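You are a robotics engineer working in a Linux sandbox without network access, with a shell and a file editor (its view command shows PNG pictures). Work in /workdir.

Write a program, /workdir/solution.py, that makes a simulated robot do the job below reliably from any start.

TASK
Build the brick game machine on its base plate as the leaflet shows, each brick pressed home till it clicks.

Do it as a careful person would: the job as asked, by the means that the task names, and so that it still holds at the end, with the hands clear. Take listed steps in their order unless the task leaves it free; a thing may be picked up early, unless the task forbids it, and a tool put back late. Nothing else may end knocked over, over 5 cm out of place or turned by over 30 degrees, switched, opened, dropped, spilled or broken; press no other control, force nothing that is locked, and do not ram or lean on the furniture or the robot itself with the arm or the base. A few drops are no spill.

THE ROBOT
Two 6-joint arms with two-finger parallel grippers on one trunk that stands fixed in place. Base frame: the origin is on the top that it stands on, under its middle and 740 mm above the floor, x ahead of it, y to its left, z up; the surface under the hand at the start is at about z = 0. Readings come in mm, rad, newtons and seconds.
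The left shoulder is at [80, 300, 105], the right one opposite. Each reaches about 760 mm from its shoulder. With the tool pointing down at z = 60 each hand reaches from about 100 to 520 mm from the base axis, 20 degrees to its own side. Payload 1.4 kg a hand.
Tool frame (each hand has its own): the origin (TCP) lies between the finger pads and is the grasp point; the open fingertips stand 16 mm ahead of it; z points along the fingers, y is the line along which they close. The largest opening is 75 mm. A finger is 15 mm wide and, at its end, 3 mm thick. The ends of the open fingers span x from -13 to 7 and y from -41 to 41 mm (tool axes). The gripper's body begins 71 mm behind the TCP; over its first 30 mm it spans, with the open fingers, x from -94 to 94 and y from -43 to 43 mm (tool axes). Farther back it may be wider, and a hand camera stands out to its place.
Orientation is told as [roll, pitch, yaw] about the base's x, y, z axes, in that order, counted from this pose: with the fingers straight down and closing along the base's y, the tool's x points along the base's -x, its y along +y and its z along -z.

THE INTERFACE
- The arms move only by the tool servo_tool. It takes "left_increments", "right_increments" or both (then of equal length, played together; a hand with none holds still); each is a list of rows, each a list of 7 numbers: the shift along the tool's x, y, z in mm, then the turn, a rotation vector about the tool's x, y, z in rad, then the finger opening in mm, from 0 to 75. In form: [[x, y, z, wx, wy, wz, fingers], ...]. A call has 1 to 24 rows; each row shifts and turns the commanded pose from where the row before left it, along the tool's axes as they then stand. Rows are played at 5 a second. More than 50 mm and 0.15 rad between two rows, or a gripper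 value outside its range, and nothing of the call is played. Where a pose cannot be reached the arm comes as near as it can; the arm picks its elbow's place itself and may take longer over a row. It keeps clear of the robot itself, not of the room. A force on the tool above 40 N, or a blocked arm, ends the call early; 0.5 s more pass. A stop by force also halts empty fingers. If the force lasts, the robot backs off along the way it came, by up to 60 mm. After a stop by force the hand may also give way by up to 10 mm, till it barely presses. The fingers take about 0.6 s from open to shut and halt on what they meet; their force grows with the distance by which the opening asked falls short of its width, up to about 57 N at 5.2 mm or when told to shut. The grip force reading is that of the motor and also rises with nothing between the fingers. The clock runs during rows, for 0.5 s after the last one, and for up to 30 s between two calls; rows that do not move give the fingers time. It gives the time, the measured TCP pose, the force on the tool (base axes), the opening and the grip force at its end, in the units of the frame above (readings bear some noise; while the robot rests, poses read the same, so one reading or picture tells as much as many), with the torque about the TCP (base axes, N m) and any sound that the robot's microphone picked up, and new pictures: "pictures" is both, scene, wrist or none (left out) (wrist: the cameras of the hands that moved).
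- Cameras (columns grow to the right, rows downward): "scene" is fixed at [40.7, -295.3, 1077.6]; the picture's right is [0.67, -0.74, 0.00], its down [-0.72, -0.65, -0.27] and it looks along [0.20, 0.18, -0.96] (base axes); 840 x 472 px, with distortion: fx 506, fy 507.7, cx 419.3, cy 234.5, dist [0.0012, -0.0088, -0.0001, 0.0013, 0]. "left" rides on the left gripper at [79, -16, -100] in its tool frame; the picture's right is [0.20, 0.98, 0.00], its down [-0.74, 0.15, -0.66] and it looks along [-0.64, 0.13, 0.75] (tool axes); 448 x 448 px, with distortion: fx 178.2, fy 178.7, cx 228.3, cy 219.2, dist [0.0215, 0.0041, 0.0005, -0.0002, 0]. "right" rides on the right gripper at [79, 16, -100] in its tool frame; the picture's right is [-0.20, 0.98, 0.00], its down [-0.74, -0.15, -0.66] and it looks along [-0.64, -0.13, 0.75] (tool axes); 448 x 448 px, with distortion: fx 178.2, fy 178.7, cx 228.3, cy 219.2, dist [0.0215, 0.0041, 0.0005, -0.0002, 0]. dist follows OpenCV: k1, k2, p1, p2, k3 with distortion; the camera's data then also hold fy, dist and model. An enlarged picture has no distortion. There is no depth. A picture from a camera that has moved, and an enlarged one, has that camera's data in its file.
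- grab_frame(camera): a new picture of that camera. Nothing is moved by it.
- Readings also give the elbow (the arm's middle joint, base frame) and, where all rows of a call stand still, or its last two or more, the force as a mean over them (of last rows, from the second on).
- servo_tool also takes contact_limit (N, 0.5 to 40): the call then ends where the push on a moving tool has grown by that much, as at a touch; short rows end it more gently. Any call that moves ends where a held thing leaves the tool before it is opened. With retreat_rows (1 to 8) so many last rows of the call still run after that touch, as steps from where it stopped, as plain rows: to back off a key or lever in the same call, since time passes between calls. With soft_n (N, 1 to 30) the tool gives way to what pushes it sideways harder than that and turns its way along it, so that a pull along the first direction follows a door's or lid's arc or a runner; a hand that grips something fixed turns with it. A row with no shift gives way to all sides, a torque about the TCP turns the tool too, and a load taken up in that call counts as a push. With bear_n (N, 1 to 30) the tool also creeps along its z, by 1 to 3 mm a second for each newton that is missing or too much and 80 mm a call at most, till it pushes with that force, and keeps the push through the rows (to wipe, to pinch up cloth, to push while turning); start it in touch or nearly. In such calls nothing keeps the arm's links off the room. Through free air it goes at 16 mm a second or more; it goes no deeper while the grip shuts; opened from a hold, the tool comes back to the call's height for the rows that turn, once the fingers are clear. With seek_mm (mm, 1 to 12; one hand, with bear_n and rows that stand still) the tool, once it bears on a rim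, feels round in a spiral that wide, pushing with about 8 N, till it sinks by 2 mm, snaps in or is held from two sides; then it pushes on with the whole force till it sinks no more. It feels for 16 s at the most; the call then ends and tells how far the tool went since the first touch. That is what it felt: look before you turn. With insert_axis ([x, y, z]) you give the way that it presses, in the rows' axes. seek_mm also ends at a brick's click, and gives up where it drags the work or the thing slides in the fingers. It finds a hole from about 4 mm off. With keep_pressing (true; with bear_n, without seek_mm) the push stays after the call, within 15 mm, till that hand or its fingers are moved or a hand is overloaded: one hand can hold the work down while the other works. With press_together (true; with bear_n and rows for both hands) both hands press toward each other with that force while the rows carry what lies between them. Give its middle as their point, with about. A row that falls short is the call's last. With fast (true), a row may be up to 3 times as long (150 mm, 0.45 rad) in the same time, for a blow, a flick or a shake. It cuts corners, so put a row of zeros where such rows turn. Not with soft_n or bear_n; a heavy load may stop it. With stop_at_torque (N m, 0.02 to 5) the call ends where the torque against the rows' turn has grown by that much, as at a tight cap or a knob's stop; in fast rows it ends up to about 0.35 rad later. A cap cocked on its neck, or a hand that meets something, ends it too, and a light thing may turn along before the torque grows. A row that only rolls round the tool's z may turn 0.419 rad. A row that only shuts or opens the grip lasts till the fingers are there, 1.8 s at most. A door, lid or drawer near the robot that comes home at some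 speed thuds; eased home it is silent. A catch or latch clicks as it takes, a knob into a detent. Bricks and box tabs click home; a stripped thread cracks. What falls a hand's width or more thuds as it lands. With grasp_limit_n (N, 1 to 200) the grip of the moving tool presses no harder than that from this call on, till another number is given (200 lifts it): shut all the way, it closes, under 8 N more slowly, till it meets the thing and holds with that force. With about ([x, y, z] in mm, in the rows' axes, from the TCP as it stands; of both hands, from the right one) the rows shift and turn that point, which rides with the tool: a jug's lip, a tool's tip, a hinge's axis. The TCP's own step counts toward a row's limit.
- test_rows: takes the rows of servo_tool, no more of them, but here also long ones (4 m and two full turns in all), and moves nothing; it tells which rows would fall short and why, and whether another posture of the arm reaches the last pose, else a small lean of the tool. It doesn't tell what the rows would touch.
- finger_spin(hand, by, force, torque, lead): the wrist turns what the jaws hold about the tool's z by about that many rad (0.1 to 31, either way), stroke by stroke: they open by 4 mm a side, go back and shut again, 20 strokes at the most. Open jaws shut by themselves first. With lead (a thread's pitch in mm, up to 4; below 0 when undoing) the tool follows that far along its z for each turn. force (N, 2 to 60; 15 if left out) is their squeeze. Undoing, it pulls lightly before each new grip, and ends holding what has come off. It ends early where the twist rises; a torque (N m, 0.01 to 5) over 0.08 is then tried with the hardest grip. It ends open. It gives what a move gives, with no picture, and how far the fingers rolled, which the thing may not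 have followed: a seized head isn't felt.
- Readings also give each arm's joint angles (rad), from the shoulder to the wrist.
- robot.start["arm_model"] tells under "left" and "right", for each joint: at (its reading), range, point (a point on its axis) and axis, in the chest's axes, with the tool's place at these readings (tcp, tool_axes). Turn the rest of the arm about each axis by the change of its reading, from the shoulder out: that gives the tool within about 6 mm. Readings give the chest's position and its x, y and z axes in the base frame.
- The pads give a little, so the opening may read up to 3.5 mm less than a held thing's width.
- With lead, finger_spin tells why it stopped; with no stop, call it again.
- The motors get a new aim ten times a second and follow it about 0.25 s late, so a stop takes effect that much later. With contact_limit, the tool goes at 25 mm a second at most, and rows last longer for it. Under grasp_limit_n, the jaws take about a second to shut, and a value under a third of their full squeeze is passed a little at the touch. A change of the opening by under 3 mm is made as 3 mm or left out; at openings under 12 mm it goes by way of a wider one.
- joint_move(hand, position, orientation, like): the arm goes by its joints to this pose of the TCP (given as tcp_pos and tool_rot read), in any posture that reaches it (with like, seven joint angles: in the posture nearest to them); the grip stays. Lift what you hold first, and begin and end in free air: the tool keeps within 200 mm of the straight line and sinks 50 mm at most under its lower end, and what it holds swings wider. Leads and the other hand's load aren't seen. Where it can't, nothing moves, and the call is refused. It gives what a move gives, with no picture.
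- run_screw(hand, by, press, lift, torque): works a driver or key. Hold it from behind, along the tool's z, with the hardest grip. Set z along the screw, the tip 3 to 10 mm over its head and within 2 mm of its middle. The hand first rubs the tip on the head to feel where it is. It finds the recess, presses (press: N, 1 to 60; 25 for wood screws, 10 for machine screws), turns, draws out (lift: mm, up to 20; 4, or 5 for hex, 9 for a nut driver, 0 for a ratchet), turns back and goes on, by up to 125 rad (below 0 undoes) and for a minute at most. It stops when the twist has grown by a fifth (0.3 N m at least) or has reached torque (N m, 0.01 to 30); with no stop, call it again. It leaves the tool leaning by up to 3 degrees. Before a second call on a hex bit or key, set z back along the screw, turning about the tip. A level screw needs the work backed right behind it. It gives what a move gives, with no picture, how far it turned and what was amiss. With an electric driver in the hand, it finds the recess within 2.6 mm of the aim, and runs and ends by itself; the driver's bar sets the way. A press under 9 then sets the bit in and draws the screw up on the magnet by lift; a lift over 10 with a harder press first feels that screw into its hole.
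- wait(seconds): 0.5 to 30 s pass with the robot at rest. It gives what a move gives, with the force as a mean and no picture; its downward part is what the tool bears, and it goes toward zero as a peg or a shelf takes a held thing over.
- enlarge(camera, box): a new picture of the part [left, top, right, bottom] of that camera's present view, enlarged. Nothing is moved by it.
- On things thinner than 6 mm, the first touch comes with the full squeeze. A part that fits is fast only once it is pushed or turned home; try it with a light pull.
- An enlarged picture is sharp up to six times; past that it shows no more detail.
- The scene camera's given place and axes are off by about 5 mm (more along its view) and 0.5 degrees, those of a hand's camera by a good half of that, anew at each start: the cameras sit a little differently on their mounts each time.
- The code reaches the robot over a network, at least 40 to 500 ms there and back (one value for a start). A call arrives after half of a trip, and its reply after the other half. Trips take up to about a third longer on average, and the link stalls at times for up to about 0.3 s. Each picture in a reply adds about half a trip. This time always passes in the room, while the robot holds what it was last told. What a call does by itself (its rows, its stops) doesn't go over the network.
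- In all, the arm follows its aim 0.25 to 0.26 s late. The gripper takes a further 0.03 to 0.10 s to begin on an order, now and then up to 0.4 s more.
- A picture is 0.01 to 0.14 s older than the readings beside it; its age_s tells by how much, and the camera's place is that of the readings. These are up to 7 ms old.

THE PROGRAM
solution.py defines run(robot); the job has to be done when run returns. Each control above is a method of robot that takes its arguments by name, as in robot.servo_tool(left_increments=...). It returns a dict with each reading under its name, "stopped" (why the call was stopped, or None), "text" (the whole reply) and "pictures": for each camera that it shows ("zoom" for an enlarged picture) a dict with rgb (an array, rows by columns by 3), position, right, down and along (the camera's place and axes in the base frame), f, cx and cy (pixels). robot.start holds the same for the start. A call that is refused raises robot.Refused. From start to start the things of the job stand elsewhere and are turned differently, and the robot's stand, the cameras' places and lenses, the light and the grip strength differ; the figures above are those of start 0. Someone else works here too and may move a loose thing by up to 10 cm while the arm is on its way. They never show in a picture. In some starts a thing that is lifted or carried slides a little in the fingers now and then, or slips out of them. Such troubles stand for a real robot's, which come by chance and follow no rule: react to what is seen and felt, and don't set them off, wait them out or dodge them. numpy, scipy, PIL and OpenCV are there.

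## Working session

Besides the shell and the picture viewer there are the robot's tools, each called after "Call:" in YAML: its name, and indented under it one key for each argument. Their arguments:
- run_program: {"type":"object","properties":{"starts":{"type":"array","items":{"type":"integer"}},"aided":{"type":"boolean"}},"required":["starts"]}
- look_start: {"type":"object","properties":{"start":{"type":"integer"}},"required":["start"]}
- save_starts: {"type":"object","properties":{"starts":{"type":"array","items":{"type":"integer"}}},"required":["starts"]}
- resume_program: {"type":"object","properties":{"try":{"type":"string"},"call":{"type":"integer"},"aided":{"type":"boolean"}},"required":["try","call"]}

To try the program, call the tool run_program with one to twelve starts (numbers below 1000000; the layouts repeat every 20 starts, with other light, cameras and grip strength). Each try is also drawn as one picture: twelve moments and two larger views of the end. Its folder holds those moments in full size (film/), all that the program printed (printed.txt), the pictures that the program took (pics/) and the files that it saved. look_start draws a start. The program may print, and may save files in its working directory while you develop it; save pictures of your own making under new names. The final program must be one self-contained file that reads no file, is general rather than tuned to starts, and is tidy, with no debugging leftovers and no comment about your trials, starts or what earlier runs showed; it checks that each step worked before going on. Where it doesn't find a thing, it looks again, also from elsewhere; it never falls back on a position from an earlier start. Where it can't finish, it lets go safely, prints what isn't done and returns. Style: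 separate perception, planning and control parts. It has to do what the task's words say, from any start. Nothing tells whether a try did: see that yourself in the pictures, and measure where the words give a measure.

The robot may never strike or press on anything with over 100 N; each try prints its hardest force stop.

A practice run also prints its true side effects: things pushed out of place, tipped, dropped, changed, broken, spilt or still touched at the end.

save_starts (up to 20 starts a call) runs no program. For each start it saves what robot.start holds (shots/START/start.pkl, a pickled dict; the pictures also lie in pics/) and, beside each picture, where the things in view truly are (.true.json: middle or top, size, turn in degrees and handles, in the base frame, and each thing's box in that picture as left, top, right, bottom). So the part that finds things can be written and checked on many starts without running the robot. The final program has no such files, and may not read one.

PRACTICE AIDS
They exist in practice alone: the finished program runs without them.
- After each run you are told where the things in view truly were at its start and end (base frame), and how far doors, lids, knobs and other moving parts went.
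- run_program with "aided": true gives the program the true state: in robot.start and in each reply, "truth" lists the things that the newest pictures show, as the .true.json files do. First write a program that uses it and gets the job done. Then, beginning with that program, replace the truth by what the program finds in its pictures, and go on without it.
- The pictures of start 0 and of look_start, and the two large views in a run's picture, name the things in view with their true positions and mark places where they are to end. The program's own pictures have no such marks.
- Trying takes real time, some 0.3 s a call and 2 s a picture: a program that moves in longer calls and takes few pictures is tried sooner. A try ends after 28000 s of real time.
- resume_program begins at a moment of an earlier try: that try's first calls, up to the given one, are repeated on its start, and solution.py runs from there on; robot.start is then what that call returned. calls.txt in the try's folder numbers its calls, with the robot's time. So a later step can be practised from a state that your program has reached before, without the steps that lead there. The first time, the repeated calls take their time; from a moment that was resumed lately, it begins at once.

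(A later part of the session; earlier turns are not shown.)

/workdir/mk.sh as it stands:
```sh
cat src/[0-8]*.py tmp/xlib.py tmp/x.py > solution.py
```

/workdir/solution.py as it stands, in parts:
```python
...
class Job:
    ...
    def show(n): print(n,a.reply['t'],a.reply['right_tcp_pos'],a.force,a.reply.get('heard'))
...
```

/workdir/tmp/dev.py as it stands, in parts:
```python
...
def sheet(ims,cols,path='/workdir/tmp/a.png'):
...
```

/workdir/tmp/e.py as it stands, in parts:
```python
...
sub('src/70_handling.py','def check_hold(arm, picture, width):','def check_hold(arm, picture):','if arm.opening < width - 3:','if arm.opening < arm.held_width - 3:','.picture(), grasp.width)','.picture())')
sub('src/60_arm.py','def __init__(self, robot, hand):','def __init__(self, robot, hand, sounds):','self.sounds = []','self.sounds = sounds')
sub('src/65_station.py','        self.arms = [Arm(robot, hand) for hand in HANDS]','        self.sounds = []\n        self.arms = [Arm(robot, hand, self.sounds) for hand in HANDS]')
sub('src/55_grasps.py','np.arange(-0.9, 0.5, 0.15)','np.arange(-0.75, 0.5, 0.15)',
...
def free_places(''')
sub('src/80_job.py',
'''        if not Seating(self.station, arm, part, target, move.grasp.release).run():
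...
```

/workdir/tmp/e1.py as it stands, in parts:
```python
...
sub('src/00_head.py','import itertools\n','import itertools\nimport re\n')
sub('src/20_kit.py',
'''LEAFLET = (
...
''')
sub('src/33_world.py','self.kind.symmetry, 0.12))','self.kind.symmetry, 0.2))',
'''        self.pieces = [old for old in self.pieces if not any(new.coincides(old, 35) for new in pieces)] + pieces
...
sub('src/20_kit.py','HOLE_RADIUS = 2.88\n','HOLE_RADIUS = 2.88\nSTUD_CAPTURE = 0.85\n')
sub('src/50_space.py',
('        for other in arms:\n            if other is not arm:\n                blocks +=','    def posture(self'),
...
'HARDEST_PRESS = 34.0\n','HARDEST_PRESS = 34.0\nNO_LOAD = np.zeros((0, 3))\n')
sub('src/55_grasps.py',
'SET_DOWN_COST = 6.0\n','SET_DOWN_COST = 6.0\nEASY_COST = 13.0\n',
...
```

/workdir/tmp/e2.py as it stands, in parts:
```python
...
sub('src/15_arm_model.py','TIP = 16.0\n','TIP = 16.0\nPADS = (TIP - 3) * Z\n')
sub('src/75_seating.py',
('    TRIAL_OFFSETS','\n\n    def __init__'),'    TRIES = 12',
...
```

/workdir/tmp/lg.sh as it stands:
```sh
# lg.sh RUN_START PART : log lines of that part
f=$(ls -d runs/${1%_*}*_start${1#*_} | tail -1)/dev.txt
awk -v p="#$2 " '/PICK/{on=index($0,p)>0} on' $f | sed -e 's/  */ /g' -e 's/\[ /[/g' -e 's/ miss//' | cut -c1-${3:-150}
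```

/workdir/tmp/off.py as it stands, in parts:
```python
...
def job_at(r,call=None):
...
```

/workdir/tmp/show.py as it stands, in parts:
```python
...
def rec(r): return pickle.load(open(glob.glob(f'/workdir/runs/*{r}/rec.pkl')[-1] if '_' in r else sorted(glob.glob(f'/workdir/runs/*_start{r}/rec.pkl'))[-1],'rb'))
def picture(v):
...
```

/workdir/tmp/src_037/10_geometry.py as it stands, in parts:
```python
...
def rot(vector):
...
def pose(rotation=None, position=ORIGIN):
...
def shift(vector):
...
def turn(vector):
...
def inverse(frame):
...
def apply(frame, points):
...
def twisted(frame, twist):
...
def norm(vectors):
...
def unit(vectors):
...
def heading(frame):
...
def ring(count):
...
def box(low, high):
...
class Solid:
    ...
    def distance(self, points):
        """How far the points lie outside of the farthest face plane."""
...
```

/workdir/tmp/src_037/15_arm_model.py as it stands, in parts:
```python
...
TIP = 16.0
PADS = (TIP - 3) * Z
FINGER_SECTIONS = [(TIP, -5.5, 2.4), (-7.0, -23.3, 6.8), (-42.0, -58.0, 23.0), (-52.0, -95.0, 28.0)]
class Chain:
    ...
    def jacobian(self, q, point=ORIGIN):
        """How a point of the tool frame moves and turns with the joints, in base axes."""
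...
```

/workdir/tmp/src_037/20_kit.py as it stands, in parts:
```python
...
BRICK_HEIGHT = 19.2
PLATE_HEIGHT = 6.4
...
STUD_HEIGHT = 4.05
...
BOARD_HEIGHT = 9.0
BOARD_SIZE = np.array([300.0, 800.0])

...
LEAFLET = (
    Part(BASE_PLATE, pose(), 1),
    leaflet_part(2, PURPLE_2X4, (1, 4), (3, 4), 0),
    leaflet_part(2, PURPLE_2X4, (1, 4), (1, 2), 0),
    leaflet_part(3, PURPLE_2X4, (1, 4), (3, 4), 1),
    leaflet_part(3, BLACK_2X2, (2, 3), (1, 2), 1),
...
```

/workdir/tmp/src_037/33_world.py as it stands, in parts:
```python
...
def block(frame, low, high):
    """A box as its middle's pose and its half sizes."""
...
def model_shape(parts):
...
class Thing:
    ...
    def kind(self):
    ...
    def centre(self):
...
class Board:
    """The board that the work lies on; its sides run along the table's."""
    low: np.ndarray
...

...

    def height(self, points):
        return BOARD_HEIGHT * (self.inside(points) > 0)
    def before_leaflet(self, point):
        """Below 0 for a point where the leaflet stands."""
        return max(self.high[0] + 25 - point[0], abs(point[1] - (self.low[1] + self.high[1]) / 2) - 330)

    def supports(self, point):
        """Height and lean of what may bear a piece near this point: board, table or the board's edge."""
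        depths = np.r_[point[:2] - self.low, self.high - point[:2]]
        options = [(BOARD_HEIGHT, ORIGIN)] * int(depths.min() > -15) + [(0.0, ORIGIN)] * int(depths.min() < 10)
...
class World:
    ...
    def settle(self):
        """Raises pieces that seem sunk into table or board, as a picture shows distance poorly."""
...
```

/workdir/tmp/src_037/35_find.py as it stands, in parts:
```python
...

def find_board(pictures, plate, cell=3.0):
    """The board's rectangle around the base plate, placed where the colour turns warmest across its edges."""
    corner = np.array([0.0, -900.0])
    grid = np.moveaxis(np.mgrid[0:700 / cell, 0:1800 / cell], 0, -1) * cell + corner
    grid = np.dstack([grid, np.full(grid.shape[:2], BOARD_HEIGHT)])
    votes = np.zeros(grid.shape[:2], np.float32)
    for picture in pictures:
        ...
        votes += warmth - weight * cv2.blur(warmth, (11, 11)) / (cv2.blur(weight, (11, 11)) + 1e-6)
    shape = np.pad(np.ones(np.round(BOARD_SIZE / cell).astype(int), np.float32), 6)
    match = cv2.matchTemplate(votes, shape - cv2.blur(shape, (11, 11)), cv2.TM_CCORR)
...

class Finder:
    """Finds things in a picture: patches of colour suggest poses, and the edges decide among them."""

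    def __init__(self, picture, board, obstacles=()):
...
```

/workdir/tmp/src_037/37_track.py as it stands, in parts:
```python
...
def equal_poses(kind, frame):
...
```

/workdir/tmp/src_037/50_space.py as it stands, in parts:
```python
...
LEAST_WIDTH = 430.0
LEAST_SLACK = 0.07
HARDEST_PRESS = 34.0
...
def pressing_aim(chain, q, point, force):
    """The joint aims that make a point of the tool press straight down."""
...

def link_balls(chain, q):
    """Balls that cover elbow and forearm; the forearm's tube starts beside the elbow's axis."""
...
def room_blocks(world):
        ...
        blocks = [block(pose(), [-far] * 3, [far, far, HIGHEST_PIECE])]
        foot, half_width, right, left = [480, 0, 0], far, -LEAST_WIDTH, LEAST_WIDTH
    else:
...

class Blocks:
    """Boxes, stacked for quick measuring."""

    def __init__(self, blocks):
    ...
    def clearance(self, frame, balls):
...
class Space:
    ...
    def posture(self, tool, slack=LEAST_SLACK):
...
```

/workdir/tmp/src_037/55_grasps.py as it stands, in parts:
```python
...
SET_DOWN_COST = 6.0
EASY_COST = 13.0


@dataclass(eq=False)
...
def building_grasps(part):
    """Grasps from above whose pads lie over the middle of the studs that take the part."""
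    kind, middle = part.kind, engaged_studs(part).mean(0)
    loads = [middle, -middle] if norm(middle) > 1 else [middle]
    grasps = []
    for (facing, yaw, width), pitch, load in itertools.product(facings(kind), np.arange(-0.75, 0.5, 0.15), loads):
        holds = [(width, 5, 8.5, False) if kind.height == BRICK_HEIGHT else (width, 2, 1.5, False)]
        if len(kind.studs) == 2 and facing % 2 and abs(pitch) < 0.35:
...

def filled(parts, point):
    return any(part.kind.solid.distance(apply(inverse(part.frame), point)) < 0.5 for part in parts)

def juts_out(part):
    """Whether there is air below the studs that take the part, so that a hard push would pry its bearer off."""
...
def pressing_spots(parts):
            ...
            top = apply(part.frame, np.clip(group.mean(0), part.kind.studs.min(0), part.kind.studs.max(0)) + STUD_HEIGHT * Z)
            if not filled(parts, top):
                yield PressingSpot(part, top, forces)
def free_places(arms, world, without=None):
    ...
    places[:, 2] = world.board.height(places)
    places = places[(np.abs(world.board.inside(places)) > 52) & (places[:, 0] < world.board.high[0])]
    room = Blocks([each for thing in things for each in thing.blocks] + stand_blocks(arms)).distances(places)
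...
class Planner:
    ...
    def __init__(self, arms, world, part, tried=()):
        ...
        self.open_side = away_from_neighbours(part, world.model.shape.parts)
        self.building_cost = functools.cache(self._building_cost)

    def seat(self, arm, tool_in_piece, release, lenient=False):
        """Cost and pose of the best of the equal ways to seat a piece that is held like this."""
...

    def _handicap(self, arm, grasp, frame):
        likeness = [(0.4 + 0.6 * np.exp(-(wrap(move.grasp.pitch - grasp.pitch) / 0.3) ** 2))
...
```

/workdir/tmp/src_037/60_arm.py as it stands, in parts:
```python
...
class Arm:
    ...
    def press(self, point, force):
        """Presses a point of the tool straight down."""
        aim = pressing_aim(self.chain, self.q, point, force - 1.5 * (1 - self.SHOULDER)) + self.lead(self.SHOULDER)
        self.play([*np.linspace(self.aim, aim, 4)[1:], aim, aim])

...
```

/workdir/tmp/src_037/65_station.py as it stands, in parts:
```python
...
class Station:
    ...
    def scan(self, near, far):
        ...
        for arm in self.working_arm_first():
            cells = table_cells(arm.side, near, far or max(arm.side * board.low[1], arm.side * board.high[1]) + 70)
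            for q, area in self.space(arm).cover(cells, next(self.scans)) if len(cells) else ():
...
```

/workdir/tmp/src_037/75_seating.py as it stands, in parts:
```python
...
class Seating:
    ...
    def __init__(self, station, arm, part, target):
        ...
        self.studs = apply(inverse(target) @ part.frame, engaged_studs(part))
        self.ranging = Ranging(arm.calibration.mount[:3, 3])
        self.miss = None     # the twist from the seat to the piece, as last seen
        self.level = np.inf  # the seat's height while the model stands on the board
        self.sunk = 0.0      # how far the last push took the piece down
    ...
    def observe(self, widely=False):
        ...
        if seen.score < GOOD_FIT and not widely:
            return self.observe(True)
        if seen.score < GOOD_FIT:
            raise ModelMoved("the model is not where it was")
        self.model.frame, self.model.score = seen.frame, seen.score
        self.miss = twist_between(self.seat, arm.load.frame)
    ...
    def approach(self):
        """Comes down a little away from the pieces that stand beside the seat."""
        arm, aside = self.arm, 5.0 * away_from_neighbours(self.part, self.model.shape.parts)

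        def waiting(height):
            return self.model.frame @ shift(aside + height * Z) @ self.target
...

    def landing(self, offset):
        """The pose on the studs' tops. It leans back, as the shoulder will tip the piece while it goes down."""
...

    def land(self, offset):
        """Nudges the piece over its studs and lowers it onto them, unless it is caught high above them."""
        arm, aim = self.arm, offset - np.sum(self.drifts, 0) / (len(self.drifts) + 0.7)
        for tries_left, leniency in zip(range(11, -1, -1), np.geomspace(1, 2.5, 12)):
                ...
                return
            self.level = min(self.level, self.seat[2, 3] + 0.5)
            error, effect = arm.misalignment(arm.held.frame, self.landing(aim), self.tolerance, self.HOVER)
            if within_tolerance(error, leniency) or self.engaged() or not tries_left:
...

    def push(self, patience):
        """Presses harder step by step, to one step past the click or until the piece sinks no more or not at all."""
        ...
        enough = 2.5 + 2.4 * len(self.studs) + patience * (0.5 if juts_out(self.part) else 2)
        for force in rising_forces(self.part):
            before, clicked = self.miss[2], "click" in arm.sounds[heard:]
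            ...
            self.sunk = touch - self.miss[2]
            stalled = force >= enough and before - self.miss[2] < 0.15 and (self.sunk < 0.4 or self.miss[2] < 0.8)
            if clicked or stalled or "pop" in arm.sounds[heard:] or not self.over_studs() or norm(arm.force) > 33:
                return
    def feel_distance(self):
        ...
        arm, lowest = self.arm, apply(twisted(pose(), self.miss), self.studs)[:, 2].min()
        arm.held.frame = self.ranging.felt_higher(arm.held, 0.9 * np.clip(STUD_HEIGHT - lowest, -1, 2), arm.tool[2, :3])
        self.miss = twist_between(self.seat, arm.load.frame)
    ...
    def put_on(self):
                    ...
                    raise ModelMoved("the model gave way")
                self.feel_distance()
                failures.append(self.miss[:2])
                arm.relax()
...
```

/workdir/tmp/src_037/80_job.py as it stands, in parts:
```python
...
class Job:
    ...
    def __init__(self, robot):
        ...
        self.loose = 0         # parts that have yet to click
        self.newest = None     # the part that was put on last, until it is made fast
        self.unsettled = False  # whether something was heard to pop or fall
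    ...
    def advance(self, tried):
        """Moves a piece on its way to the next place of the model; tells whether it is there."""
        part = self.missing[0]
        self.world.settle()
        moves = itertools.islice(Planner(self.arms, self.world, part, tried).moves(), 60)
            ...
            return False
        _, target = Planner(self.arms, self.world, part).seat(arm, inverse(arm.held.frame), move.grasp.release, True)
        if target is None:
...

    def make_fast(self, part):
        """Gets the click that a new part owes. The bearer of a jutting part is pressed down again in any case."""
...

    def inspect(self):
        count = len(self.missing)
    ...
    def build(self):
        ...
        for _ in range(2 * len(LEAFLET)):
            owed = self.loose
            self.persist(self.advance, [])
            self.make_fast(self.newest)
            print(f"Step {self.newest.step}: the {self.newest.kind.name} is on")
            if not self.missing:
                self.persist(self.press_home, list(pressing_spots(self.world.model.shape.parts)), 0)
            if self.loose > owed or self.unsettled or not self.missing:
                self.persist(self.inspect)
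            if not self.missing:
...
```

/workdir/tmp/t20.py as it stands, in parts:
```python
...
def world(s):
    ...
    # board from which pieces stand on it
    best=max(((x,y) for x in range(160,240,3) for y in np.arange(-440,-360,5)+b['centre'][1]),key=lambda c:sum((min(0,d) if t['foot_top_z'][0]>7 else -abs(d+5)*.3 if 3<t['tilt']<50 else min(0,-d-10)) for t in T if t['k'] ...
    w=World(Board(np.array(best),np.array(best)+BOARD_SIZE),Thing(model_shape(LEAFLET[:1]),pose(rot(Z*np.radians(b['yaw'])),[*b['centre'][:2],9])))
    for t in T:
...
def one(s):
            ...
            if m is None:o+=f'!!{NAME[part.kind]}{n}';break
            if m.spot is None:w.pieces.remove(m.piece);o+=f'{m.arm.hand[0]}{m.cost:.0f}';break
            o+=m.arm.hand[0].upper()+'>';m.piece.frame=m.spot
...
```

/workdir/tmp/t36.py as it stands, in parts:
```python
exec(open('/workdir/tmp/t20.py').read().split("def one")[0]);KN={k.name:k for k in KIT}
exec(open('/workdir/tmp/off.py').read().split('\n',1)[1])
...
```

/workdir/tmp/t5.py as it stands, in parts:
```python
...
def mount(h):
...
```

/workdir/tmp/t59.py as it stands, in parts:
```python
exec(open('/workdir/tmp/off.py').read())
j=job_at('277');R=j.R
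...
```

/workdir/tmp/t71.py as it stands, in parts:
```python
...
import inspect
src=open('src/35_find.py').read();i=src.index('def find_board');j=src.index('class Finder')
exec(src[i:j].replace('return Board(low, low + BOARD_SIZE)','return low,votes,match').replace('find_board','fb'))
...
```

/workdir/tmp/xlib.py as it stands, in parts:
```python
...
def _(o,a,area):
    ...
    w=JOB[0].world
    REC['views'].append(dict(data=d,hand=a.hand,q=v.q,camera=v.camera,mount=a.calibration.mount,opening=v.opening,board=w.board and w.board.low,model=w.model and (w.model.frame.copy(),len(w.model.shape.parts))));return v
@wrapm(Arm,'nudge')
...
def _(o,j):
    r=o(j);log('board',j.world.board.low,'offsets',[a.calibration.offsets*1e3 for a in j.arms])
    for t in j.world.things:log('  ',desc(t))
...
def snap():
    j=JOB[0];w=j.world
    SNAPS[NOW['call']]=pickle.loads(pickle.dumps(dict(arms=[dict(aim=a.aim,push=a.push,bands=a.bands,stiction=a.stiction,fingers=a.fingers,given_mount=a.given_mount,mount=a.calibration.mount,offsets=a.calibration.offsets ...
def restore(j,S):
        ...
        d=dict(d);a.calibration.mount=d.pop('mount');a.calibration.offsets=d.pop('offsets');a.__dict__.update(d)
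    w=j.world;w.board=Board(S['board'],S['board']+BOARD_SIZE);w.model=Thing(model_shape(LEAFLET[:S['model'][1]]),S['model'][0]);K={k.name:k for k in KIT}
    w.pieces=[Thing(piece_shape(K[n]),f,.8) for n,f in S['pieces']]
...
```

```bash
cd /workdir; cat > tmp/e80.py <<'EOF'
exec(open('tmp/sub.py').read())
sub('src/20_kit.py','BOARD_SIZE = np.array([300.0, 800.0])','BOARD_HALF = np.array([150.0, 400.0])')
sub('src/33_world.py',('    """The board that the work lies on; its','    def height(self, points)'),'''    """The board that the work lies on. Its frame lies in the middle of its foot."""
    frame: np.ndarray

    def depths(self, points):
        """How far within its near, right, far and left edge the points lie."""
        local = apply(inverse(self.frame), points)[..., :2]
        return np.concatenate([BOARD_HALF + local, BOARD_HALF - local], -1)

    def inside(self, points):
        return self.depths(points).min(-1)

    def extent(self, side):
        """How far the board reaches to one side of the robot."""
        return side * self.frame[1, 3] + BOARD_HALF[1]

''',
'''        return max(self.high[0] + 25 - point[0], abs(point[1] - (self.low[1] + self.high[1]) / 2) - 330)
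''','''        _, right, far, left = self.depths(point)
        return max(far + 25, 70 - min(right, left))
''',
'depths = np.r_[point[:2] - self.low, self.high - point[:2]]','depths = self.depths(point)')
sub('src/35_find.py',('    corner = np.array([0.0, -900.0])','    votes = np.zeros'),'''    def level_grid(low, high):
        x, y = np.mgrid[low[0]:high[0] + 1:cell, low[1]:high[1] + 1:cell]
        return np.dstack([x, y, np.full(x.shape, BOARD_HEIGHT)])

    def placed(angle):
        shape = np.float32(np.clip(Board(turn(angle * Z)).inside(around) / cell + 0.5, 0, 1))
        match = prior * cv2.filter2D(votes, -1, shape - cv2.blur(shape, (11, 11)), borderType=cv2.BORDER_CONSTANT)
        return match.max(), Board(pose(rot(angle * Z), grid.reshape(-1, 3)[match.argmax()] * (X + Y)))

    grid, around = level_grid([0, -900], [700, 900]), level_grid(*np.outer([-cell, cell], BOARD_HALF // cell + 18))
''',('    shape = np.pad(np.ones(np.round(BOARD','\n\nclass Finder'),'''    off_plate = np.abs(grid - plate.centre)[..., :2] / BOARD_HALF
    prior = (off_plate < [1, 0.5]).all(-1) * (1 - off_plate[..., 1] ** 2 / 4)
    return max(map(placed, np.linspace(-0.1, 0.1, 21)), key=lambda option: option[0])[1]
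''')
sub('src/50_space.py',('        foot, half_width, right, left = [480','\n\nclass Blocks'),'''        foot, half_width, right, left = shift(480 * X), far, LEAST_WIDTH, LEAST_WIDTH
    else:
        blocks = [block(pose(), [-far] * 3, [far, far, 0]), block(board.frame, [*-BOARD_HALF, -far], [*BOARD_HALF, BOARD_HEIGHT])]
        foot, half_width = board.frame @ shift((BOARD_HALF[0] + 30) * X), 235
        right, left = (max(board.extent(side) + 140, LEAST_WIDTH) for side in (-1, 1))
    leaflet = block(foot @ turn(0.25 * Y), [0, -half_width, 0], [far, half_width, far])
    return blocks + [leaflet, block(foot, [130, -far, 0], [far] * 3),
                     block(pose(), [-far, left, 0], [far] * 3), block(pose(), [-far] * 3, [far, -right, far])]
''',
'''def link_balls(chain, q):''','''def finger_edge_gap(points):
    """How far the nearest of some points of the tool frame lies outside of the fingers' outline, seen from the side."""
    levels, backs, _ = np.array(FINGER_SECTIONS)[::-1].T
    x, _, z = points.T
    return np.max([x - 7.5, np.minimum(np.interp(z, levels, backs), -7.5) - x, z - TIP], 0).min(initial=np.inf)


def link_balls(chain, q):''')
sub('src/65_station.py','max(arm.side * board.low[1], arm.side * board.high[1]) + 70','board.extent(arm.side) + 70')
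sub('src/55_grasps.py',
'(places[:, 0] < world.board.high[0])','(world.board.depths(places)[:, 2] > 0)',
'"""Grasps from above whose pads lie over the middle of the studs that take the part."""','"""Grasps from above whose pads lie about over the middle of the studs that take the part."""',
'loads = [middle, -middle] if norm(middle) > 1 else [middle]','lopsided = norm(middle) > 1\n    loads = [0.6 * middle, -0.6 * middle] if lopsided else [middle]\n    depths = (2, 1.5) if kind.height == PLATE_HEIGHT else (4, 11) if lopsided else (5, 8.5)',
'holds = [(width, 5, 8.5, False) if kind.height == BRICK_HEIGHT else (width, 2, 1.5, False)]','holds = [(width, *depths, False)]',
('def filled(parts, point):','def juts_out'),'''def upright_edges(parts, level):
    """Points along the parts' upright edges, as far as these stand above a level."""
    corners = np.concatenate([apply(part.frame, part.kind.solid.corners) for part in parts])
    points = (corners[:, None] - np.outer(np.arange(0, BRICK_HEIGHT, 2), Z)).reshape(-1, 3)
    return points[points[:, 2] > level + 1]


def filled(parts, points):
    """Whether one of the points lies in one of the parts."""
    return any((part.kind.solid.distance(apply(inverse(part.frame), points)) < 0.5).any() for part in parts)


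''',
'if not filled(parts, top):','if not filled(parts, top + FINGER_CONE):',
'EASY_COST = 13.0\n','EASY_COST = 13.0\nFINGER_CONE = np.concatenate([height * (0.3 * ring(8) + Z) for height in (0, 15, 30, 45)])\n',
'''        self.building_cost = functools''','''        self.edges = upright_edges(world.model.shape.parts, part.frame[2, 3])
        self.building_cost = functools''',
('    def seat(self, arm, tool_in_piece, release','    def _handicap'),'''    def seat(self, arm, grasp, held=None):
        """Cost and pose of the best of the equal ways to seat a piece. One that is held already gets more leeway."""
        lenient, tool_in_piece = (1, inverse(held.frame)) if held else (0, grasp.tool)
        slack = LEAST_SLACK - 0.03 * lenient
        space, load = self.exact[arm], engaged_studs(self.part).mean(0)
        best = np.inf, None
        for target in equal_poses(self.kind, self.part.frame):
            tool, to_tool = self.world.model.frame @ target @ tool_in_piece, inverse(target @ tool_in_piece)
            point, edges = apply(to_tool @ self.part.frame, load), apply(to_tool, self.edges)
            off_load = abs((apply(tool, point) - apply(tool, (TIP - 4) * Z)) @ np.cross(Z, tool[:3, 1]))
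            q = space.posture(tool, slack)
            if off_load > 6.5 or q is None or space.posture(shift(30 * Z) @ tool, slack) is None:
                continue
            # The pads give, so the shut fingers would come down on a neighbour that is flush with the gripped faces.
            edge_gap = finger_edge_gap(edges[np.abs(np.abs(edges[:, 1]) - grasp.width / 2) < 2]) + 1.5 * lenient
            aim, gap = pressing_aim(arm.chain, q, point, HARDEST_PRESS), space.clearance(q, grasp.release)
            if arm.chain.slack(aim) > slack - 0.04 and gap > -0.9 * lenient and edge_gap > 0.8:
                strain = (norm(arm.chain.jacobian(q, point)[2, 3:]) / 60) ** 2 + off_load / 4 + 0.15 / arm.chain.slack(q)
                to_eye = to_tool[:3, :3].T @ unit(arm.calibration.mount[:3, 3] - point)
                poor_view = 30 * max(0, 0.55 - to_eye[2]) + 5 * max(0, -to_eye @ self.open_side)
                cramped = 2 / (1 + gap) + 4 / (1 + edge_gap)
                best = min(best, (strain + poor_view + cramped, target), key=lambda option: option[0])
        return best

    def _building_cost(self, arm, grasp):
        return self.seat(arm, grasp)[0] + 3 * grasp.on_studs + (grasp.width > 40)

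''')
sub('src/60_arm.py','self.play([*np.linspace(self.aim, aim, 4)[1:], aim, aim])','self.play([*np.linspace(self.aim, aim, 4)[1:], *[aim] * 4])',
'"""Presses a point of the tool straight down."""','"""Presses a point of the tool straight down, and stays a while to hear what that does."""')
sub('src/75_seating.py',
'''        self.ranging = Ranging''','''        self.open_side = away_from_neighbours(part, self.model.shape.parts)
        self.ranging = Ranging''',
'''        self.level = np.inf ''','''        self.found = None    # where the seat was before the piece came near
        self.level = np.inf ''',
'5.0 * away_from_neighbours(self.part, self.model.shape.parts)\n\n','5.0 * self.open_side\n\n',
'''        self.observe(True)
        if aside.any()''','''        self.observe(True)
        if self.found is None:
            self.found = self.seat[:2, 3]
        if aside.any()''',
('    def landing(self, offset):','    def land(self'),'''    def arc(self):
        """The twist, in the seat's axes, by which the piece moves for each mm that the shoulder raises it."""
        shoulder = self.arm.chain.jacobian(self.arm.q, self.arm.held.frame[:3, 3])[:, 1]
        return (shoulder.reshape(2, 3) @ self.seat[:3, :3]).ravel() / shoulder[2]

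    def landing(self, offset):
        """The pose on the studs' tops. It leans back, as the shoulder will tip the piece while it goes down."""
        return twisted(self.seat, np.r_[offset, STUD_HEIGHT, 0.6 * STUD_HEIGHT * self.arc()[3:]])

    def clear_of_neighbours(self, offset):
        """The nearest offset above which the piece can wait on the shoulder's arc without pushing a neighbour."""
        away = np.round(self.open_side @ self.target[:3, :2])
        waiting = offset + (self.miss[2] - STUD_HEIGHT) * self.arc()[:2]
        return offset + away * np.maximum(-away * waiting - 0.5, 0)

''',
'arm, aim = self.arm, offset - np.sum(self.drifts, 0)','arm, offset = self.arm, offset - np.sum(self.drifts, 0)',
'''            self.level = min(self.level, self.seat[2, 3] + 0.5)
''','''            if norm(self.seat[:2, 3] - self.found) > 15:
                raise Setback(f"the {self.part.kind.name} pushes the model along")
            self.level, aim = min(self.level, self.seat[2, 3] + 0.5), self.clear_of_neighbours(offset)
''',
('    def push(self, patience):','        for force in rising'),'''    def enough(self, patience):
        """The force at which to give up on a piece that does not sink. One below the studs' tops gets more of it."""
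        height, jutting = self.miss[2], juts_out(self.part)
        if jutting and height > STUD_HEIGHT - 0.3:
            return 3 + 0.7 * patience
        patience += 4 * (0.8 < height < STUD_HEIGHT - 0.9)
        return 2.5 + 2.4 * len(self.studs) + patience * (0.5 if jutting else 2)

    def push(self, patience):
        """Presses harder step by step, to one step past the click or until the piece sinks no more or not at all."""
        arm, heard, touch = self.arm, len(self.arm.sounds), None
''',
'            stalled = force >= enough and before - self.miss[2] < 0.15 and (self.sunk < 0.4 or self.miss[2] < 0.8)\n',
'            stalled = before - self.miss[2] < 0.15 and (self.sunk < 0.4 or self.miss[2] < 0.8) and force >= self.enough(patience)\n',
'0.9 * np.clip(STUD_HEIGHT - lowest, -1, 2)','0.9 * np.clip(STUD_HEIGHT - lowest, -2, 2)',
'''                self.feel_distance()
''','''                if "pop" in arm.sounds[self.heard:]:
                    raise Setback("a part of the model has come loose")
                self.feel_distance()
''')
sub('src/80_job.py',
'''        self.newest = None  ''','''        self.silent = 0        # how many of them were pressed in vain
        self.newest = None  ''',
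'''        part = self.missing[0]
        self.world.settle()''','''        self.secure()
        part = self.missing[0]
        self.world.settle()''',
'.seat(arm, inverse(arm.held.frame), move.grasp.release, True)','.seat(arm, move.grasp, arm.held)',
('    def make_fast(self, part):','    def inspect(self)'),'''    def likely_spots(self):
        """Where to press for a part that has come loose. Jutting parts are spared once their step is over."""
        parts = self.world.model.shape.parts
        spots = [spot for spot in pressing_spots(parts) if spot.part.step == parts[-1].step or not juts_out(spot.part)]
        return sorted(spots, key=lambda spot: (parts[-1].step - spot.part.step > 1, juts_out(spot.part)))[:6]

    def make_fast(self, part):
        """Gets the click that a new part owes. The bearer of a jutting part is pressed down again in any case."""
        clicked = "click" in self.station.sounds
        self.loose += 1
        self.listen()
        if not clicked:
            own = [spot for spot in pressing_spots(self.world.model.shape.parts) if spot.part is part]
            self.persist(self.press_home, own, self.loose - 1)
        if juts_out(part):
            self.persist(self.press_home, self.likely_spots()[:1], -1)

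    def secure(self):
        """Presses home what has come loose, and inspects the model if there is doubt about it."""
        self.listen()
        self.persist(self.press_home, self.likely_spots(), self.silent)
        if self.loose > self.silent or self.unsettled:
            self.persist(self.inspect)
        self.silent = self.loose

''',
('            owed = self.loose\n            self.persist(self.advance','            if not self.missing:\n                return'),'''            self.persist(self.advance, [])
            self.make_fast(self.newest)
            print(f"Step {self.newest.step}: the {self.newest.kind.name} is on")
            if not self.missing:
                self.silent, self.unsettled = 0, True
            self.secure()
''')
sub('tmp/xlib.py','w.board and w.board.low','w.board and w.board.frame',"log('board',j.world.board.low,","log('board',j.world.board.frame[:2,3],heading(j.world.board.frame),",'board=w.board.low','board=w.board.frame',"Board(S['board'],S['board']+BOARD_SIZE)","Board(S['board'] if S['board'].ndim>1 else shift([*S['board']+BOARD_HALF,0]))")
sub('tmp/off.py',"Board(S['board'],S['board']+BOARD_SIZE)","Board(S['board'] if S['board'].ndim>1 else shift([*S['board']+BOARD_HALF,0]))")
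sub('tmp/t20.py','Board(np.array(c),np.array(c)+BOARD_SIZE)','Board(shift([*c+BOARD_HALF,0]))','Board(np.array(best),np.array(best)+BOARD_SIZE)','Board(shift([*best+BOARD_HALF,0]))',"o+=f'{m.arm.hand[0]}{m.cost:.0f}'","o+=f'{m.arm.hand[0]}{m.cost:.0f}'+(f'({m.grasp.pitch:.2f})' if n in(11,16) else '')")
EOF
python3 tmp/e80.py; cat > tmp/t76.py <<'EOF'
import sys;A=sys.argv[1:];sys.argv=sys.argv[:1]
exec(open('/workdir/tmp/show.py').read().split("if __name__")[0])
from multiprocessing import Pool
def one(f):
    try:R=pickle.load(open(f,'rb'))
    except Exception: return f
    V=R['views'];n=next(i for i,v in enumerate(V) if v['board'] is not None)
    S=[v for v in V[2:n] if abs(v['data']['f']-V[4]['data']['f'])<25][:30]
    pl=Thing(model_shape(LEAFLET[:1]),V[n]['model'][0]);t=time.time()
    b=find_board([picture(v) for v in S],pl)
    return f"{f[5:17]} {len(S)} new {b.frame[:2,3]} {heading(b.frame):.2f} old first {V[n]['board']+BOARD_HALF} old last {V[-1]['board']+BOARD_HALF} plate {pl.centre[:2].round()} {time.time()-t:.1f}"
print(*Pool(2).map(one,sorted(glob.glob('runs/03[47]_*/rec.pkl')),1),sep='\n')
EOF
python3 tmp/t76.py
```

```text
034_start260 23 new [ 381. -216.] 0.00 old first [ 373.5 -216.5] old last [ 367.5 -213.5] plate [ 308. -232.] 0.9
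034_start263 22 new [378.  -9.] -0.03 old first [385.5  -3.5] old last [385.5  -3.5] plate [351.  -4.] 0.9
034_start264 25 new [ 360. -213.] -0.03 old first [ 388.5 -204.5] old last [ 388.5 -207.5] plate [ 402. -212.] 0.8
034_start265 25 new [309.  69.] 0.02 old first [340.5  83.5] old last [337.5  83.5] plate [333. 129.] 0.9
034_start270 26 new [ 363. -117.] -0.01 old first [ 373.5 -123.5] old last [ 370.5 -129.5] plate [ 346. -162.] 0.8
034_start276 27 new [315. -63.] 0.02 old first [343.5 -21.5] old last [439.5 -21.5] plate [329.  -3.] 0.9
034_start277 24 new [ 381. -213.] 0.03 old first [ 373.5 -210.5] old last [ 373.5 -210.5] plate [ 371. -237.] 0.8
034_start279 25 new [369. -12.] 0.01 old first [373.5 -18.5] old last [373.5 -18.5] plate [365.   4.] 0.8
037_start301 24 new [ 384. -243.] 0.02 old first [ 373.5 -219.5] old last [ 373.5 -222.5] plate [ 388. -175.] 0.8
037_start302 28 new [ 369. -114.] -0.01 old first [ 382.5 -114.5] old last [ 379.5 -114.5] plate [ 348. -116.] 0.9
037_start303 22 new [378.  -9.] -0.03 old first [385.5  -3.5] old last [385.5  -3.5] plate [350.  -5.] 0.7
037_start304 30 new [ 363. -210.] -0.02 old first [ 385.5 -201.5] old last [ 385.5 -207.5] plate [ 346. -174.] 0.9
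037_start308 24 new [ 363. -120.] 0.01 old first [ 373.5 -120.5] old last [ 373.5 -120.5] plate [ 318. -137.] 0.9
037_start309 27 new [372. -69.] 0.02 old first [373.5 -66.5] old last [370.5 -66.5] plate [360. -29.] 0.8
037_start311 27 new [ 378. -120.] 0.05 old first [ 367.5 -120.5] old last [ 364.5 -120.5] plate [322. -66.] 0.9
037_start312 27 new [ 354. -111.] 0.03 old first [ 373.5 -105.5] old last [ 370.5 -105.5] plate [339. -74.] 0.8
037_start314 26 new [ 381. -231.] 0.02 old first [ 376.5 -222.5] old last [ 376.5 -225.5] plate [ 377. -222.] 0.8
037_start315 25 new [351.  -6.] 0.04 old first [370.5 254.5] old last [370.5   5.5] plate [344.  57.] 0.7
037_start316 28 new [315. -78.] 0.02 old first [328.5 -66.5] old last [328.5 -66.5] plate [269. -71.] 0.9
037_start319 25 new [369.  -9.] 0.01 old first [373.5 -18.5] old last [373.5 -18.5] plate [366.   4.] 0.9
```

```bash
cd /workdir; cat > tmp/t76.py <<'EOF'
import sys;A=sys.argv[1:];sys.argv=sys.argv[:1]
exec(open('/workdir/tmp/off.py').read())
from multiprocessing import Pool
src=open('src/35_find.py').read();i=src.index('def find_board');j=src.index('class Finder')
exec(src[i:j].replace('return max(map','return votes,max(map').replace('find_board','fb'))
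def one(f):
    try:j=job_at(f[5:17])
    except Exception: return f,None
    V=j.R['views'];n=next(i for i,v in enumerate(V) if v['board'] is not None)
    S=[v for v in V[2:n] if abs(v['data']['f']-V[4]['data']['f'])<25][:30]
    for v in S:
        c=j.arms[v['hand']=='right'].calibration;v['camera']=c.tool(v['q'])@c.mount
    pl=Thing(model_shape(LEAFLET[:1]),V[n]['model'][0]);t=time.time()
    votes,b=fb([picture(v) for v in S],pl)
    im=cv2.cvtColor(np.uint8(np.clip(128+votes*300,0,255)),cv2.COLOR_GRAY2BGR)
    for p in apply(b.frame,box([*-BOARD_HALF,0],[*BOARD_HALF,0])):cv2.circle(im,(int((p[1]+900)/3),int(p[0]/3)),2,(0,0,255),-1)
    return f"{f[5:17]} {len(S)} new {b.frame[:2,3]} {heading(b.frame):.2f} old first {V[n]['board']+BOARD_HALF} old last {V[-1]['board']+BOARD_HALF} plate {pl.centre[:2].round()} {time.time()-t:.1f}",im[::-1,::-1][20:200,100:520]
r=Pool(2).map(one,sorted(glob.glob('runs/03[47]_*/rec.pkl')),1)
print(*[x[0] for x in r],sep='\n');sheet([x[1] for x in r if x[1] is not None][-15:],3)
EOF
python3 tmp/t76.py
```

```text
034_start260 23 new [ 369. -213.] 0.01 old first [ 373.5 -216.5] old last [ 367.5 -213.5] plate [ 308. -232.] 0.8
034_start263 22 new [384.  -3.] 0.00 old first [385.5  -3.5] old last [385.5  -3.5] plate [351.  -4.] 0.7
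034_start264 25 new [ 393. -204.] 0.03 old first [ 388.5 -204.5] old last [ 388.5 -207.5] plate [ 402. -212.] 0.8
034_start265 25 new [336.  84.] 0.00 old first [340.5  83.5] old last [337.5  83.5] plate [333. 129.] 0.7
034_start270 26 new [ 369. -126.] -0.02 old first [ 373.5 -123.5] old last [ 370.5 -129.5] plate [ 346. -162.] 0.8
034_start276 27 new [372. -24.] 0.10 old first [343.5 -21.5] old last [439.5 -21.5] plate [329.  -3.] 0.8
034_start277 24 new [ 375. -210.] 0.01 old first [ 373.5 -210.5] old last [ 373.5 -210.5] plate [ 371. -237.] 0.7
034_start279 25 new [372. -15.] 0.00 old first [373.5 -18.5] old last [373.5 -18.5] plate [365.   4.] 0.8
037_start301 24 new [ 378. -219.] 0.04 old first [ 373.5 -219.5] old last [ 373.5 -222.5] plate [ 388. -175.] 0.7
037_start302 28 new [ 378. -114.] 0.01 old first [ 382.5 -114.5] old last [ 379.5 -114.5] plate [ 348. -116.] 0.8
037_start303 22 new [384.  -3.] 0.00 old first [385.5  -3.5] old last [385.5  -3.5] plate [350.  -5.] 0.7
037_start304 30 new [ 396. -204.] 0.04 old first [ 385.5 -201.5] old last [ 385.5 -207.5] plate [ 346. -174.] 0.8
037_start308 24 new [ 372. -120.] -0.01 old first [ 373.5 -120.5] old last [ 373.5 -120.5] plate [ 318. -137.] 0.7
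037_start309 27 new [372. -66.] -0.01 old first [373.5 -66.5] old last [370.5 -66.5] plate [360. -29.] 0.8
037_start311 27 new [ 363. -120.] -0.04 old first [ 367.5 -120.5] old last [ 364.5 -120.5] plate [322. -66.] 0.8
037_start312 27 new [ 375. -105.] 0.03 old first [ 373.5 -105.5] old last [ 370.5 -105.5] plate [339. -74.] 0.8
037_start314 26 new [ 375. -222.] 0.01 old first [ 376.5 -222.5] old last [ 376.5 -225.5] plate [ 377. -222.] 0.8
037_start315 25 new [369.   6.] 0.05 old first [370.5 254.5] old last [370.5   5.5] plate [344.  57.] 0.7
037_start316 28 new [330. -66.] 0.00 old first [328.5 -66.5] old last [328.5 -66.5] plate [269. -71.] 0.8
037_start319 25 new [372. -18.] 0.00 old first [373.5 -18.5] old last [373.5 -18.5] plate [366.   4.] 0.7
```

View /workdir/tmp/a.png

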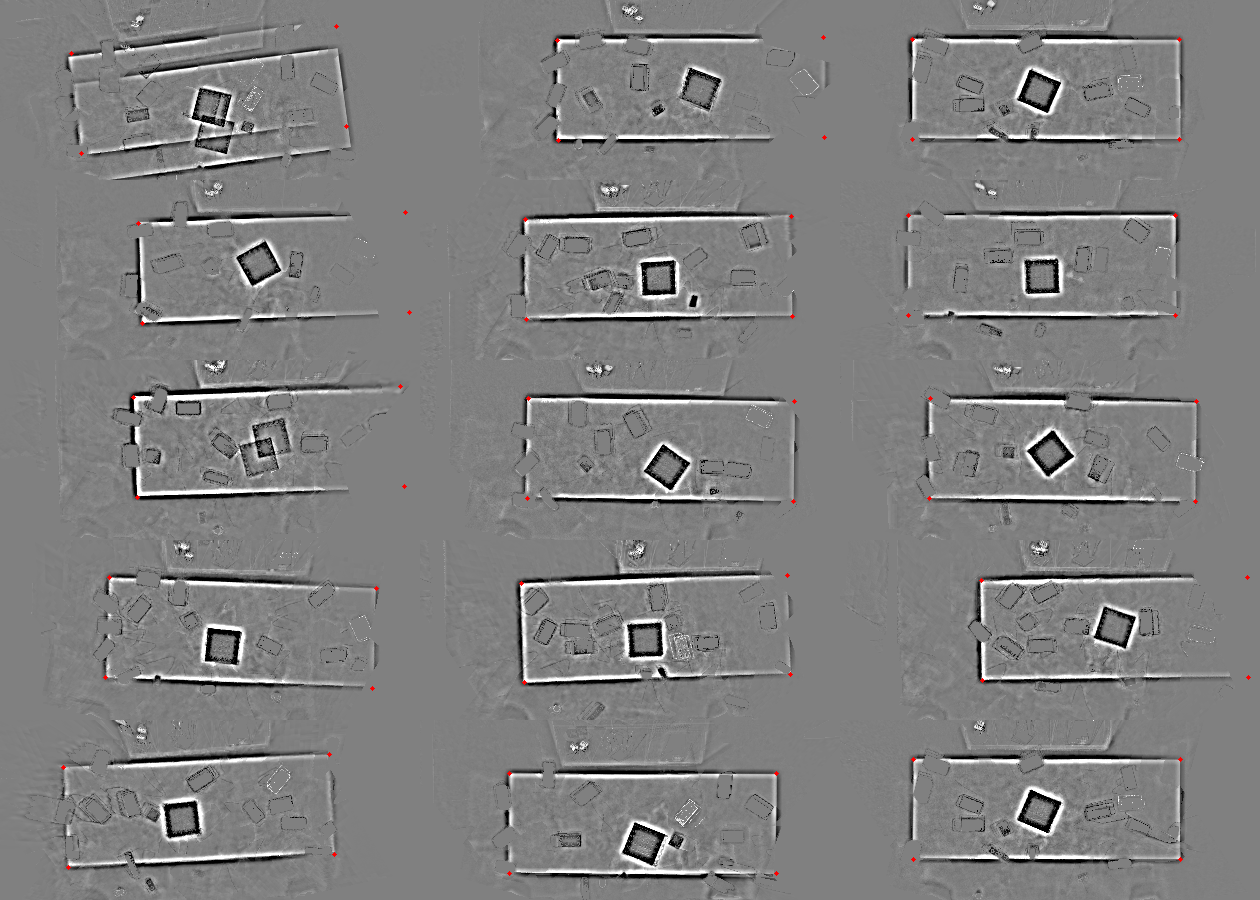

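```bash
cd /workdir; timeout 570 python3 tmp/t20.py
```

```text
multiprocessing.pool.RemoteTraceback: 
"""
Traceback (most recent call last):
  File "/workdir/tmp/t20.py", line 17, in one
    arms=[Arm(R,h,[]) for h in HANDS];w=world(s);t0=time.time();w.model.frame=best_heading(arms,w);o=f'{s} y{np.degrees(heading(w.model.frame))+90:.0f} {time.time()-t0:.0f}s '
                                        ~~~~~^^^
  File "/workdir/tmp/t20.py", line 12, in world
    elif t['tilt']>3:R=turn(np.array([-Y,X,Y,-X])[np.r_[c[:2]-w.board.low,w.board.high-c[:2]].argmin()]*np.radians(t['tilt']))@R
                                                              ^^^^^^^^^^^
AttributeError: 'Board' object has no attribute 'low'
"""

The above exception was the direct cause of the following exception:

Traceback (most recent call last):
  File "/workdir/tmp/t20.py", line 28, in <module>
    if __name__=='__main__':print(*Pool(2).map(one,[int(a) for a in sys.argv[1:]] or range(20),1),sep='\n')
                                   ~~~~~~~~~~~^^^^^^^^^^^^^^^^^^^^^^^^^^^^^^^^^^^^^^^^^^^^^^^^^^^
AttributeError: 'Board' object has no attribute 'low'
```

```bash
cd /workdir; sed -i 's/np.r_\[c\[:2\]-w.board.low,w.board.high-c\[:2\]\]/w.board.depths(c)/' tmp/t20.py; timeout 575 python3 tmp/t20.py
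```

```text
0 y10 6s r2 r5 r5 r1 R>r5 r8 L>r3 r2 r3 r5(-0.15) r5 L>r2 r2 r3 r5(-0.30) 37s
1 y28 5s r2 r4 r2 r2 r5 r5 r8 L>r3 r2 r3 r5(-0.15) r5 r3 r5 r5(-0.30) 11s
2 y2 6s r2 l4 r2 r2 r8 R>r5 l4 l9 r2 r3 r5(-0.15) r5 r2 r2 r5(-0.30) 16s
3 y2 6s l2 l3 l2 l2 l5 r5 l2 L>r3 l2 r3 r5(-0.15) L>r5 l2 r2 r3 18s
4 y11 5s r2 r5 L>r2 r3 R>r5 R>r5 L>r2 L>r3 r2 r3 r5(-0.15) r5 r2 r2 r5(-0.30) 26s
5 y15 7s l1 l3 l2 L>l2 l5 l8 l2 l10 l2 r5 l5(-0.15) l1 r8 l4 r10(-0.60) 16s
6 y2 6s r2 r3 l3 r1 l6 l3 L>r3 r9 R>r3 r5(-0.15) L>r5 R>r2 r2 r5(-0.30) r11 33s
7 y18 5s l2 l3 l2 l2 l5 r6 l3 l7 l2 r5 l6(-0.30) l5 l2 l2 l4 9s
8 y-34 6s r2 r3 l4 r2 r8 R>r5 l3 L>r3 L>r2 r4 r5(-0.15) R>r5 r2 r2 r5(-0.30) 24s
9 y39 6s l2 l3 l2 l2 l5 r5 r3 l7 l2 R>r4 r5(-0.15) L>r5 r2 r3 r4 14s
10 y-16 5s r2 r4 l9 l3 R>r8 l8 L>r3 r2 r3 r5(-0.15) r7 r2 r2 r5 r5(-0.30) 20s
11 y-4 6s l2 l3 l2 l2 r8 R>r5 l3 l9 l2 r3 r5(-0.15) L>r5 r2 r2 r4 17s
12 y1 6s r2 l3 r2 r2 l5 r5 l2 R>r3 r2 r3 r8(-0.45) r5 l5 r2 r15 23s
13 y-32 5s l2 l3 l2 l2 R>l5 R>r5 l2 l5 l3 R>l3 R>l5(-0.15) l6 l2 r3 r4 22s
14 y-18 5s r2 r3 r2 r2 r8 R>L>r5 r3 r8 r2 R>r3 r5(-0.15) R>r5 r2 r3 L>r2 59s
15 y4 6s l2 l3 l2 l2 l6 r5 l3 L>r3 r2 R>l3 r5(-0.15) l5 l4 r3 l3 20s
16 y-21 7s l2 l3 l2 r2 R>l5 R>r5 l3 l7 r2 r3 r5(-0.15) L>r5 L>r2 r2 R>R>r2 90s
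17 y-20 5s r2 r5 L>r2 r1 r8 r5 L>r2 L>r3 r2 r3 r5(-0.15) r5 L>r2 r2 r3 56s
18 y15 7s l1 l3 l2 l2 r8 R>r5 l2 l7 l2 r3 r6(-0.15) r2 r6 r5(-0.30) 16s
19 y-22 6s l2 l3 l2 l2 l5 r5 l2 L>r3 r2 r7 r6(-0.30) l5 l7 r2 r3 13s
```

```bash
cd /workdir; cat > tmp/t77.py <<'EOF'
exec(open('/workdir/tmp/dev.py').read())
for n in range(1,18):
    part=LEAFLET[n];E=upright_edges(LEAFLET[:n],part.frame[2,3]);D=collections.defaultdict(list)
    for g in building_grasps(part):
        if part.kind.form=='round':continue
        e=apply(inverse(part.frame@g.tool),E);gap=finger_edge_gap(e[np.abs(np.abs(e[:,1])-g.width/2)<2])
        D[g.facing,g.on_studs,n in(11,16) and apply(g.tool,PADS)[1]>0].append(gap)
    for k,v in D.items():
        if min(v)<8:print(n,k,np.round(v,1))
EOF
python3 tmp/t77.py; for s in 301 302 304 311 314 319; do sh tmp/lg.sh 037_$s 11 | grep -E "PICK|held"; done
```

```text
2 (0, False, False) [14.2 16.6 16.9 18.2 21.4 17.4 13.4  8.9  3.9]
2 (1, False, False) [ 5.4  5.   5.6  5.8  5.1  2.  -0.1 -2.3 -4.7]
2 (2, False, False) [14.2 16.6 16.9 18.2 21.4 17.4 13.4  8.9  3.9]
2 (3, False, False) [2.9 4.7 6.1 7.3 8.4 9.3 7.8 6.8 6.1]
4 (0, False, False) [14.2 16.6 16.9 18.2 21.4 17.4 13.4  8.9  3.9]
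4 (2, False, False) [14.2 16.6 16.9 18.2 21.4 17.4 13.4  8.9  3.9]
5 (0, False, False) [ 2.5  4.2  5.1  5.3  4.5  1.4 -0.6 -2.8 -5.1]
5 (1, False, False) [-2.9 -1.9 -1.3 -2.6 -4.4 -6.6 -7.6 -8.6 -9.6]
5 (2, False, False) [ 2.5  4.2  5.1  5.3  4.5  1.4 -0.6 -2.8 -5.1]
5 (3, False, False) [-3.4 -2.4 -1.6 -1.9 -3.7 -6.  -7.1 -8.1 -9.3]
6 (0, False, False) [ 2.5  4.2  5.1  5.3  4.5  1.4 -0.6 -2.8 -5.1]
6 (1, False, False) [-3.4 -2.4 -1.6 -1.9 -3.7 -6.  -7.1 -8.1 -9.3]
6 (2, False, False) [ 2.5  4.2  5.1  5.3  4.5  1.4 -0.6 -2.8 -5.1]
6 (3, False, False) [-2.9 -1.9 -1.3 -2.6 -4.4 -6.6 -7.6 -8.6 -9.6]
8 (0, False, False) [14.2 16.6 16.9 18.2 21.4 17.4 13.4  8.9  3.9]
8 (1, False, False) [ 5.4  5.   5.6  5.8  5.1  2.  -0.1 -2.3 -4.7]
8 (2, False, False) [14.2 16.6 16.9 18.2 21.4 17.4 13.4  8.9  3.9]
8 (3, False, False) [2.9 4.7 6.1 7.3 8.4 9.3 7.8 6.8 6.1]
10 (1, False, False) [ 5.4  5.   5.6  5.8  5.1  2.  -0.1 -2.3 -4.7]
10 (3, False, False) [2.9 4.7 6.1 7.3 8.4 9.3 7.8 6.8 6.1]
11 (1, False, np.True_) [ 6.   4.2  2.8  2.9  3.2  1.3  0.2 -2.4 -7.9]
11 (1, False, np.False_) [12.5  9.6  9.9 11.5 12.6 10.9  8.6  4.  -3.4]
11 (3, False, np.True_) [1.5 2.3 2.9 3.5 4.  4.5 4.2 3.6 3.8]
12 (1, False, False) [23.8 23.7 26.7 29.5 31.3 25.3 19.7 13.6  6.6]
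16 (0, False, np.False_) [15.4 15.4 16.8 16.8 17.1 17.1 18.3 18.3 21.2 21.2 19.4 19.4 15.5 15.5 11.2 11.2  6.5  6.5]
16 (1, False, np.True_) [ 3.   2.3  2.4  2.6  1.5 -0.8 -2.1 -3.4 -4.9]
16 (1, False, np.False_) [ 9.5  9.1  9.3 10.  11.3  8.8  6.3  3.5  0.6]
16 (2, False, np.True_) [15.4 15.4 16.8 16.8 18.3 18.3 21.2 21.2  6.5  6.5]
16 (3, False, np.True_) [0.6 1.6 2.5 3.2 3.9 4.5 3.7 3.  2.8]
16 (3, False, np.False_) [ 7.6  9.6 11.1 12.4 13.4 14.1 12.  11.  10.3]
[1156 c821 v225] PICK #11 black 2x4 plate [359. -424. 15.] y55 t1 s0.91 right own 153 cost 3.7 facing 3 pitch -0.15 studs False skew 0.00 None
[1184 c846 v231] held 62.6 0.73 [0.08 -0.22 0.6 0.82 -0.05 -0.43]
[1018 c794 v233] PICK #11 black 2x4 plate [402. -224. 15.] y127 t1 s0.77 right own 154 cost 6.2 facing 3 pitch 0.00 studs False skew 0.00 None
[1036 c811 v237] held 62.6 0.77 [0.03 1.3 0.22 -0.03 -0.02 -0.3 ]
[1270 c1066 v335] PICK #11 black 2x4 plate [146. 0. 6.] y121 t1 s0.88 right own 38 cost 4.9 facing 3 pitch 0.00 studs False skew 0.00 None
[1291 c1086 v339] held 62.6 0.76 [0.01 -0.03 0.17 -0.3 -0.15 -0.33]
[1060 c839 v254] PICK #11 black 2x4 plate [414. -455. 15.] y127 t1 s0.87 right own 198 cost 3.3 facing 3 pitch -0.30 studs False skew 0.00 None
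[1080 c859 v258] held 62.6 0.75 [-0.06 1.08 0.26 -0.43 0.15 0.12]
[979 c721 v215] PICK #11 black 2x4 plate [323. -205. 15.] y64 t1 s0.88 right own 157 cost 3.6 facing 3 pitch -0.15 studs False skew 0.00 None
[1000 c739 v219] held 62.6 0.75 [-0. -1.29 0.6 -0.45 -0.36 0.01]
[850 c671 v199] PICK #11 black 2x4 plate [473. -468. 15.] y163 t1 s0.94 right own 190 cost 3.8 facing 1 pitch -0.15 studs False skew 0.00 None
[873 c691 v203] held 62.6 0.74 [-0.04 1.45 0.26 0.3 0.51 -0.3 ]
[803 c628 v188] PICK #11 black 2x4 plate [465. -264. 14.] y15 t1 s0.89 right own 195 cost 3.7 facing 3 pitch -0.30 studs False skew 0.00 None
[826 c646 v192] held 62.6 0.76 [0.01 1.25 0.41 0.5 -0.42 0.27]
```

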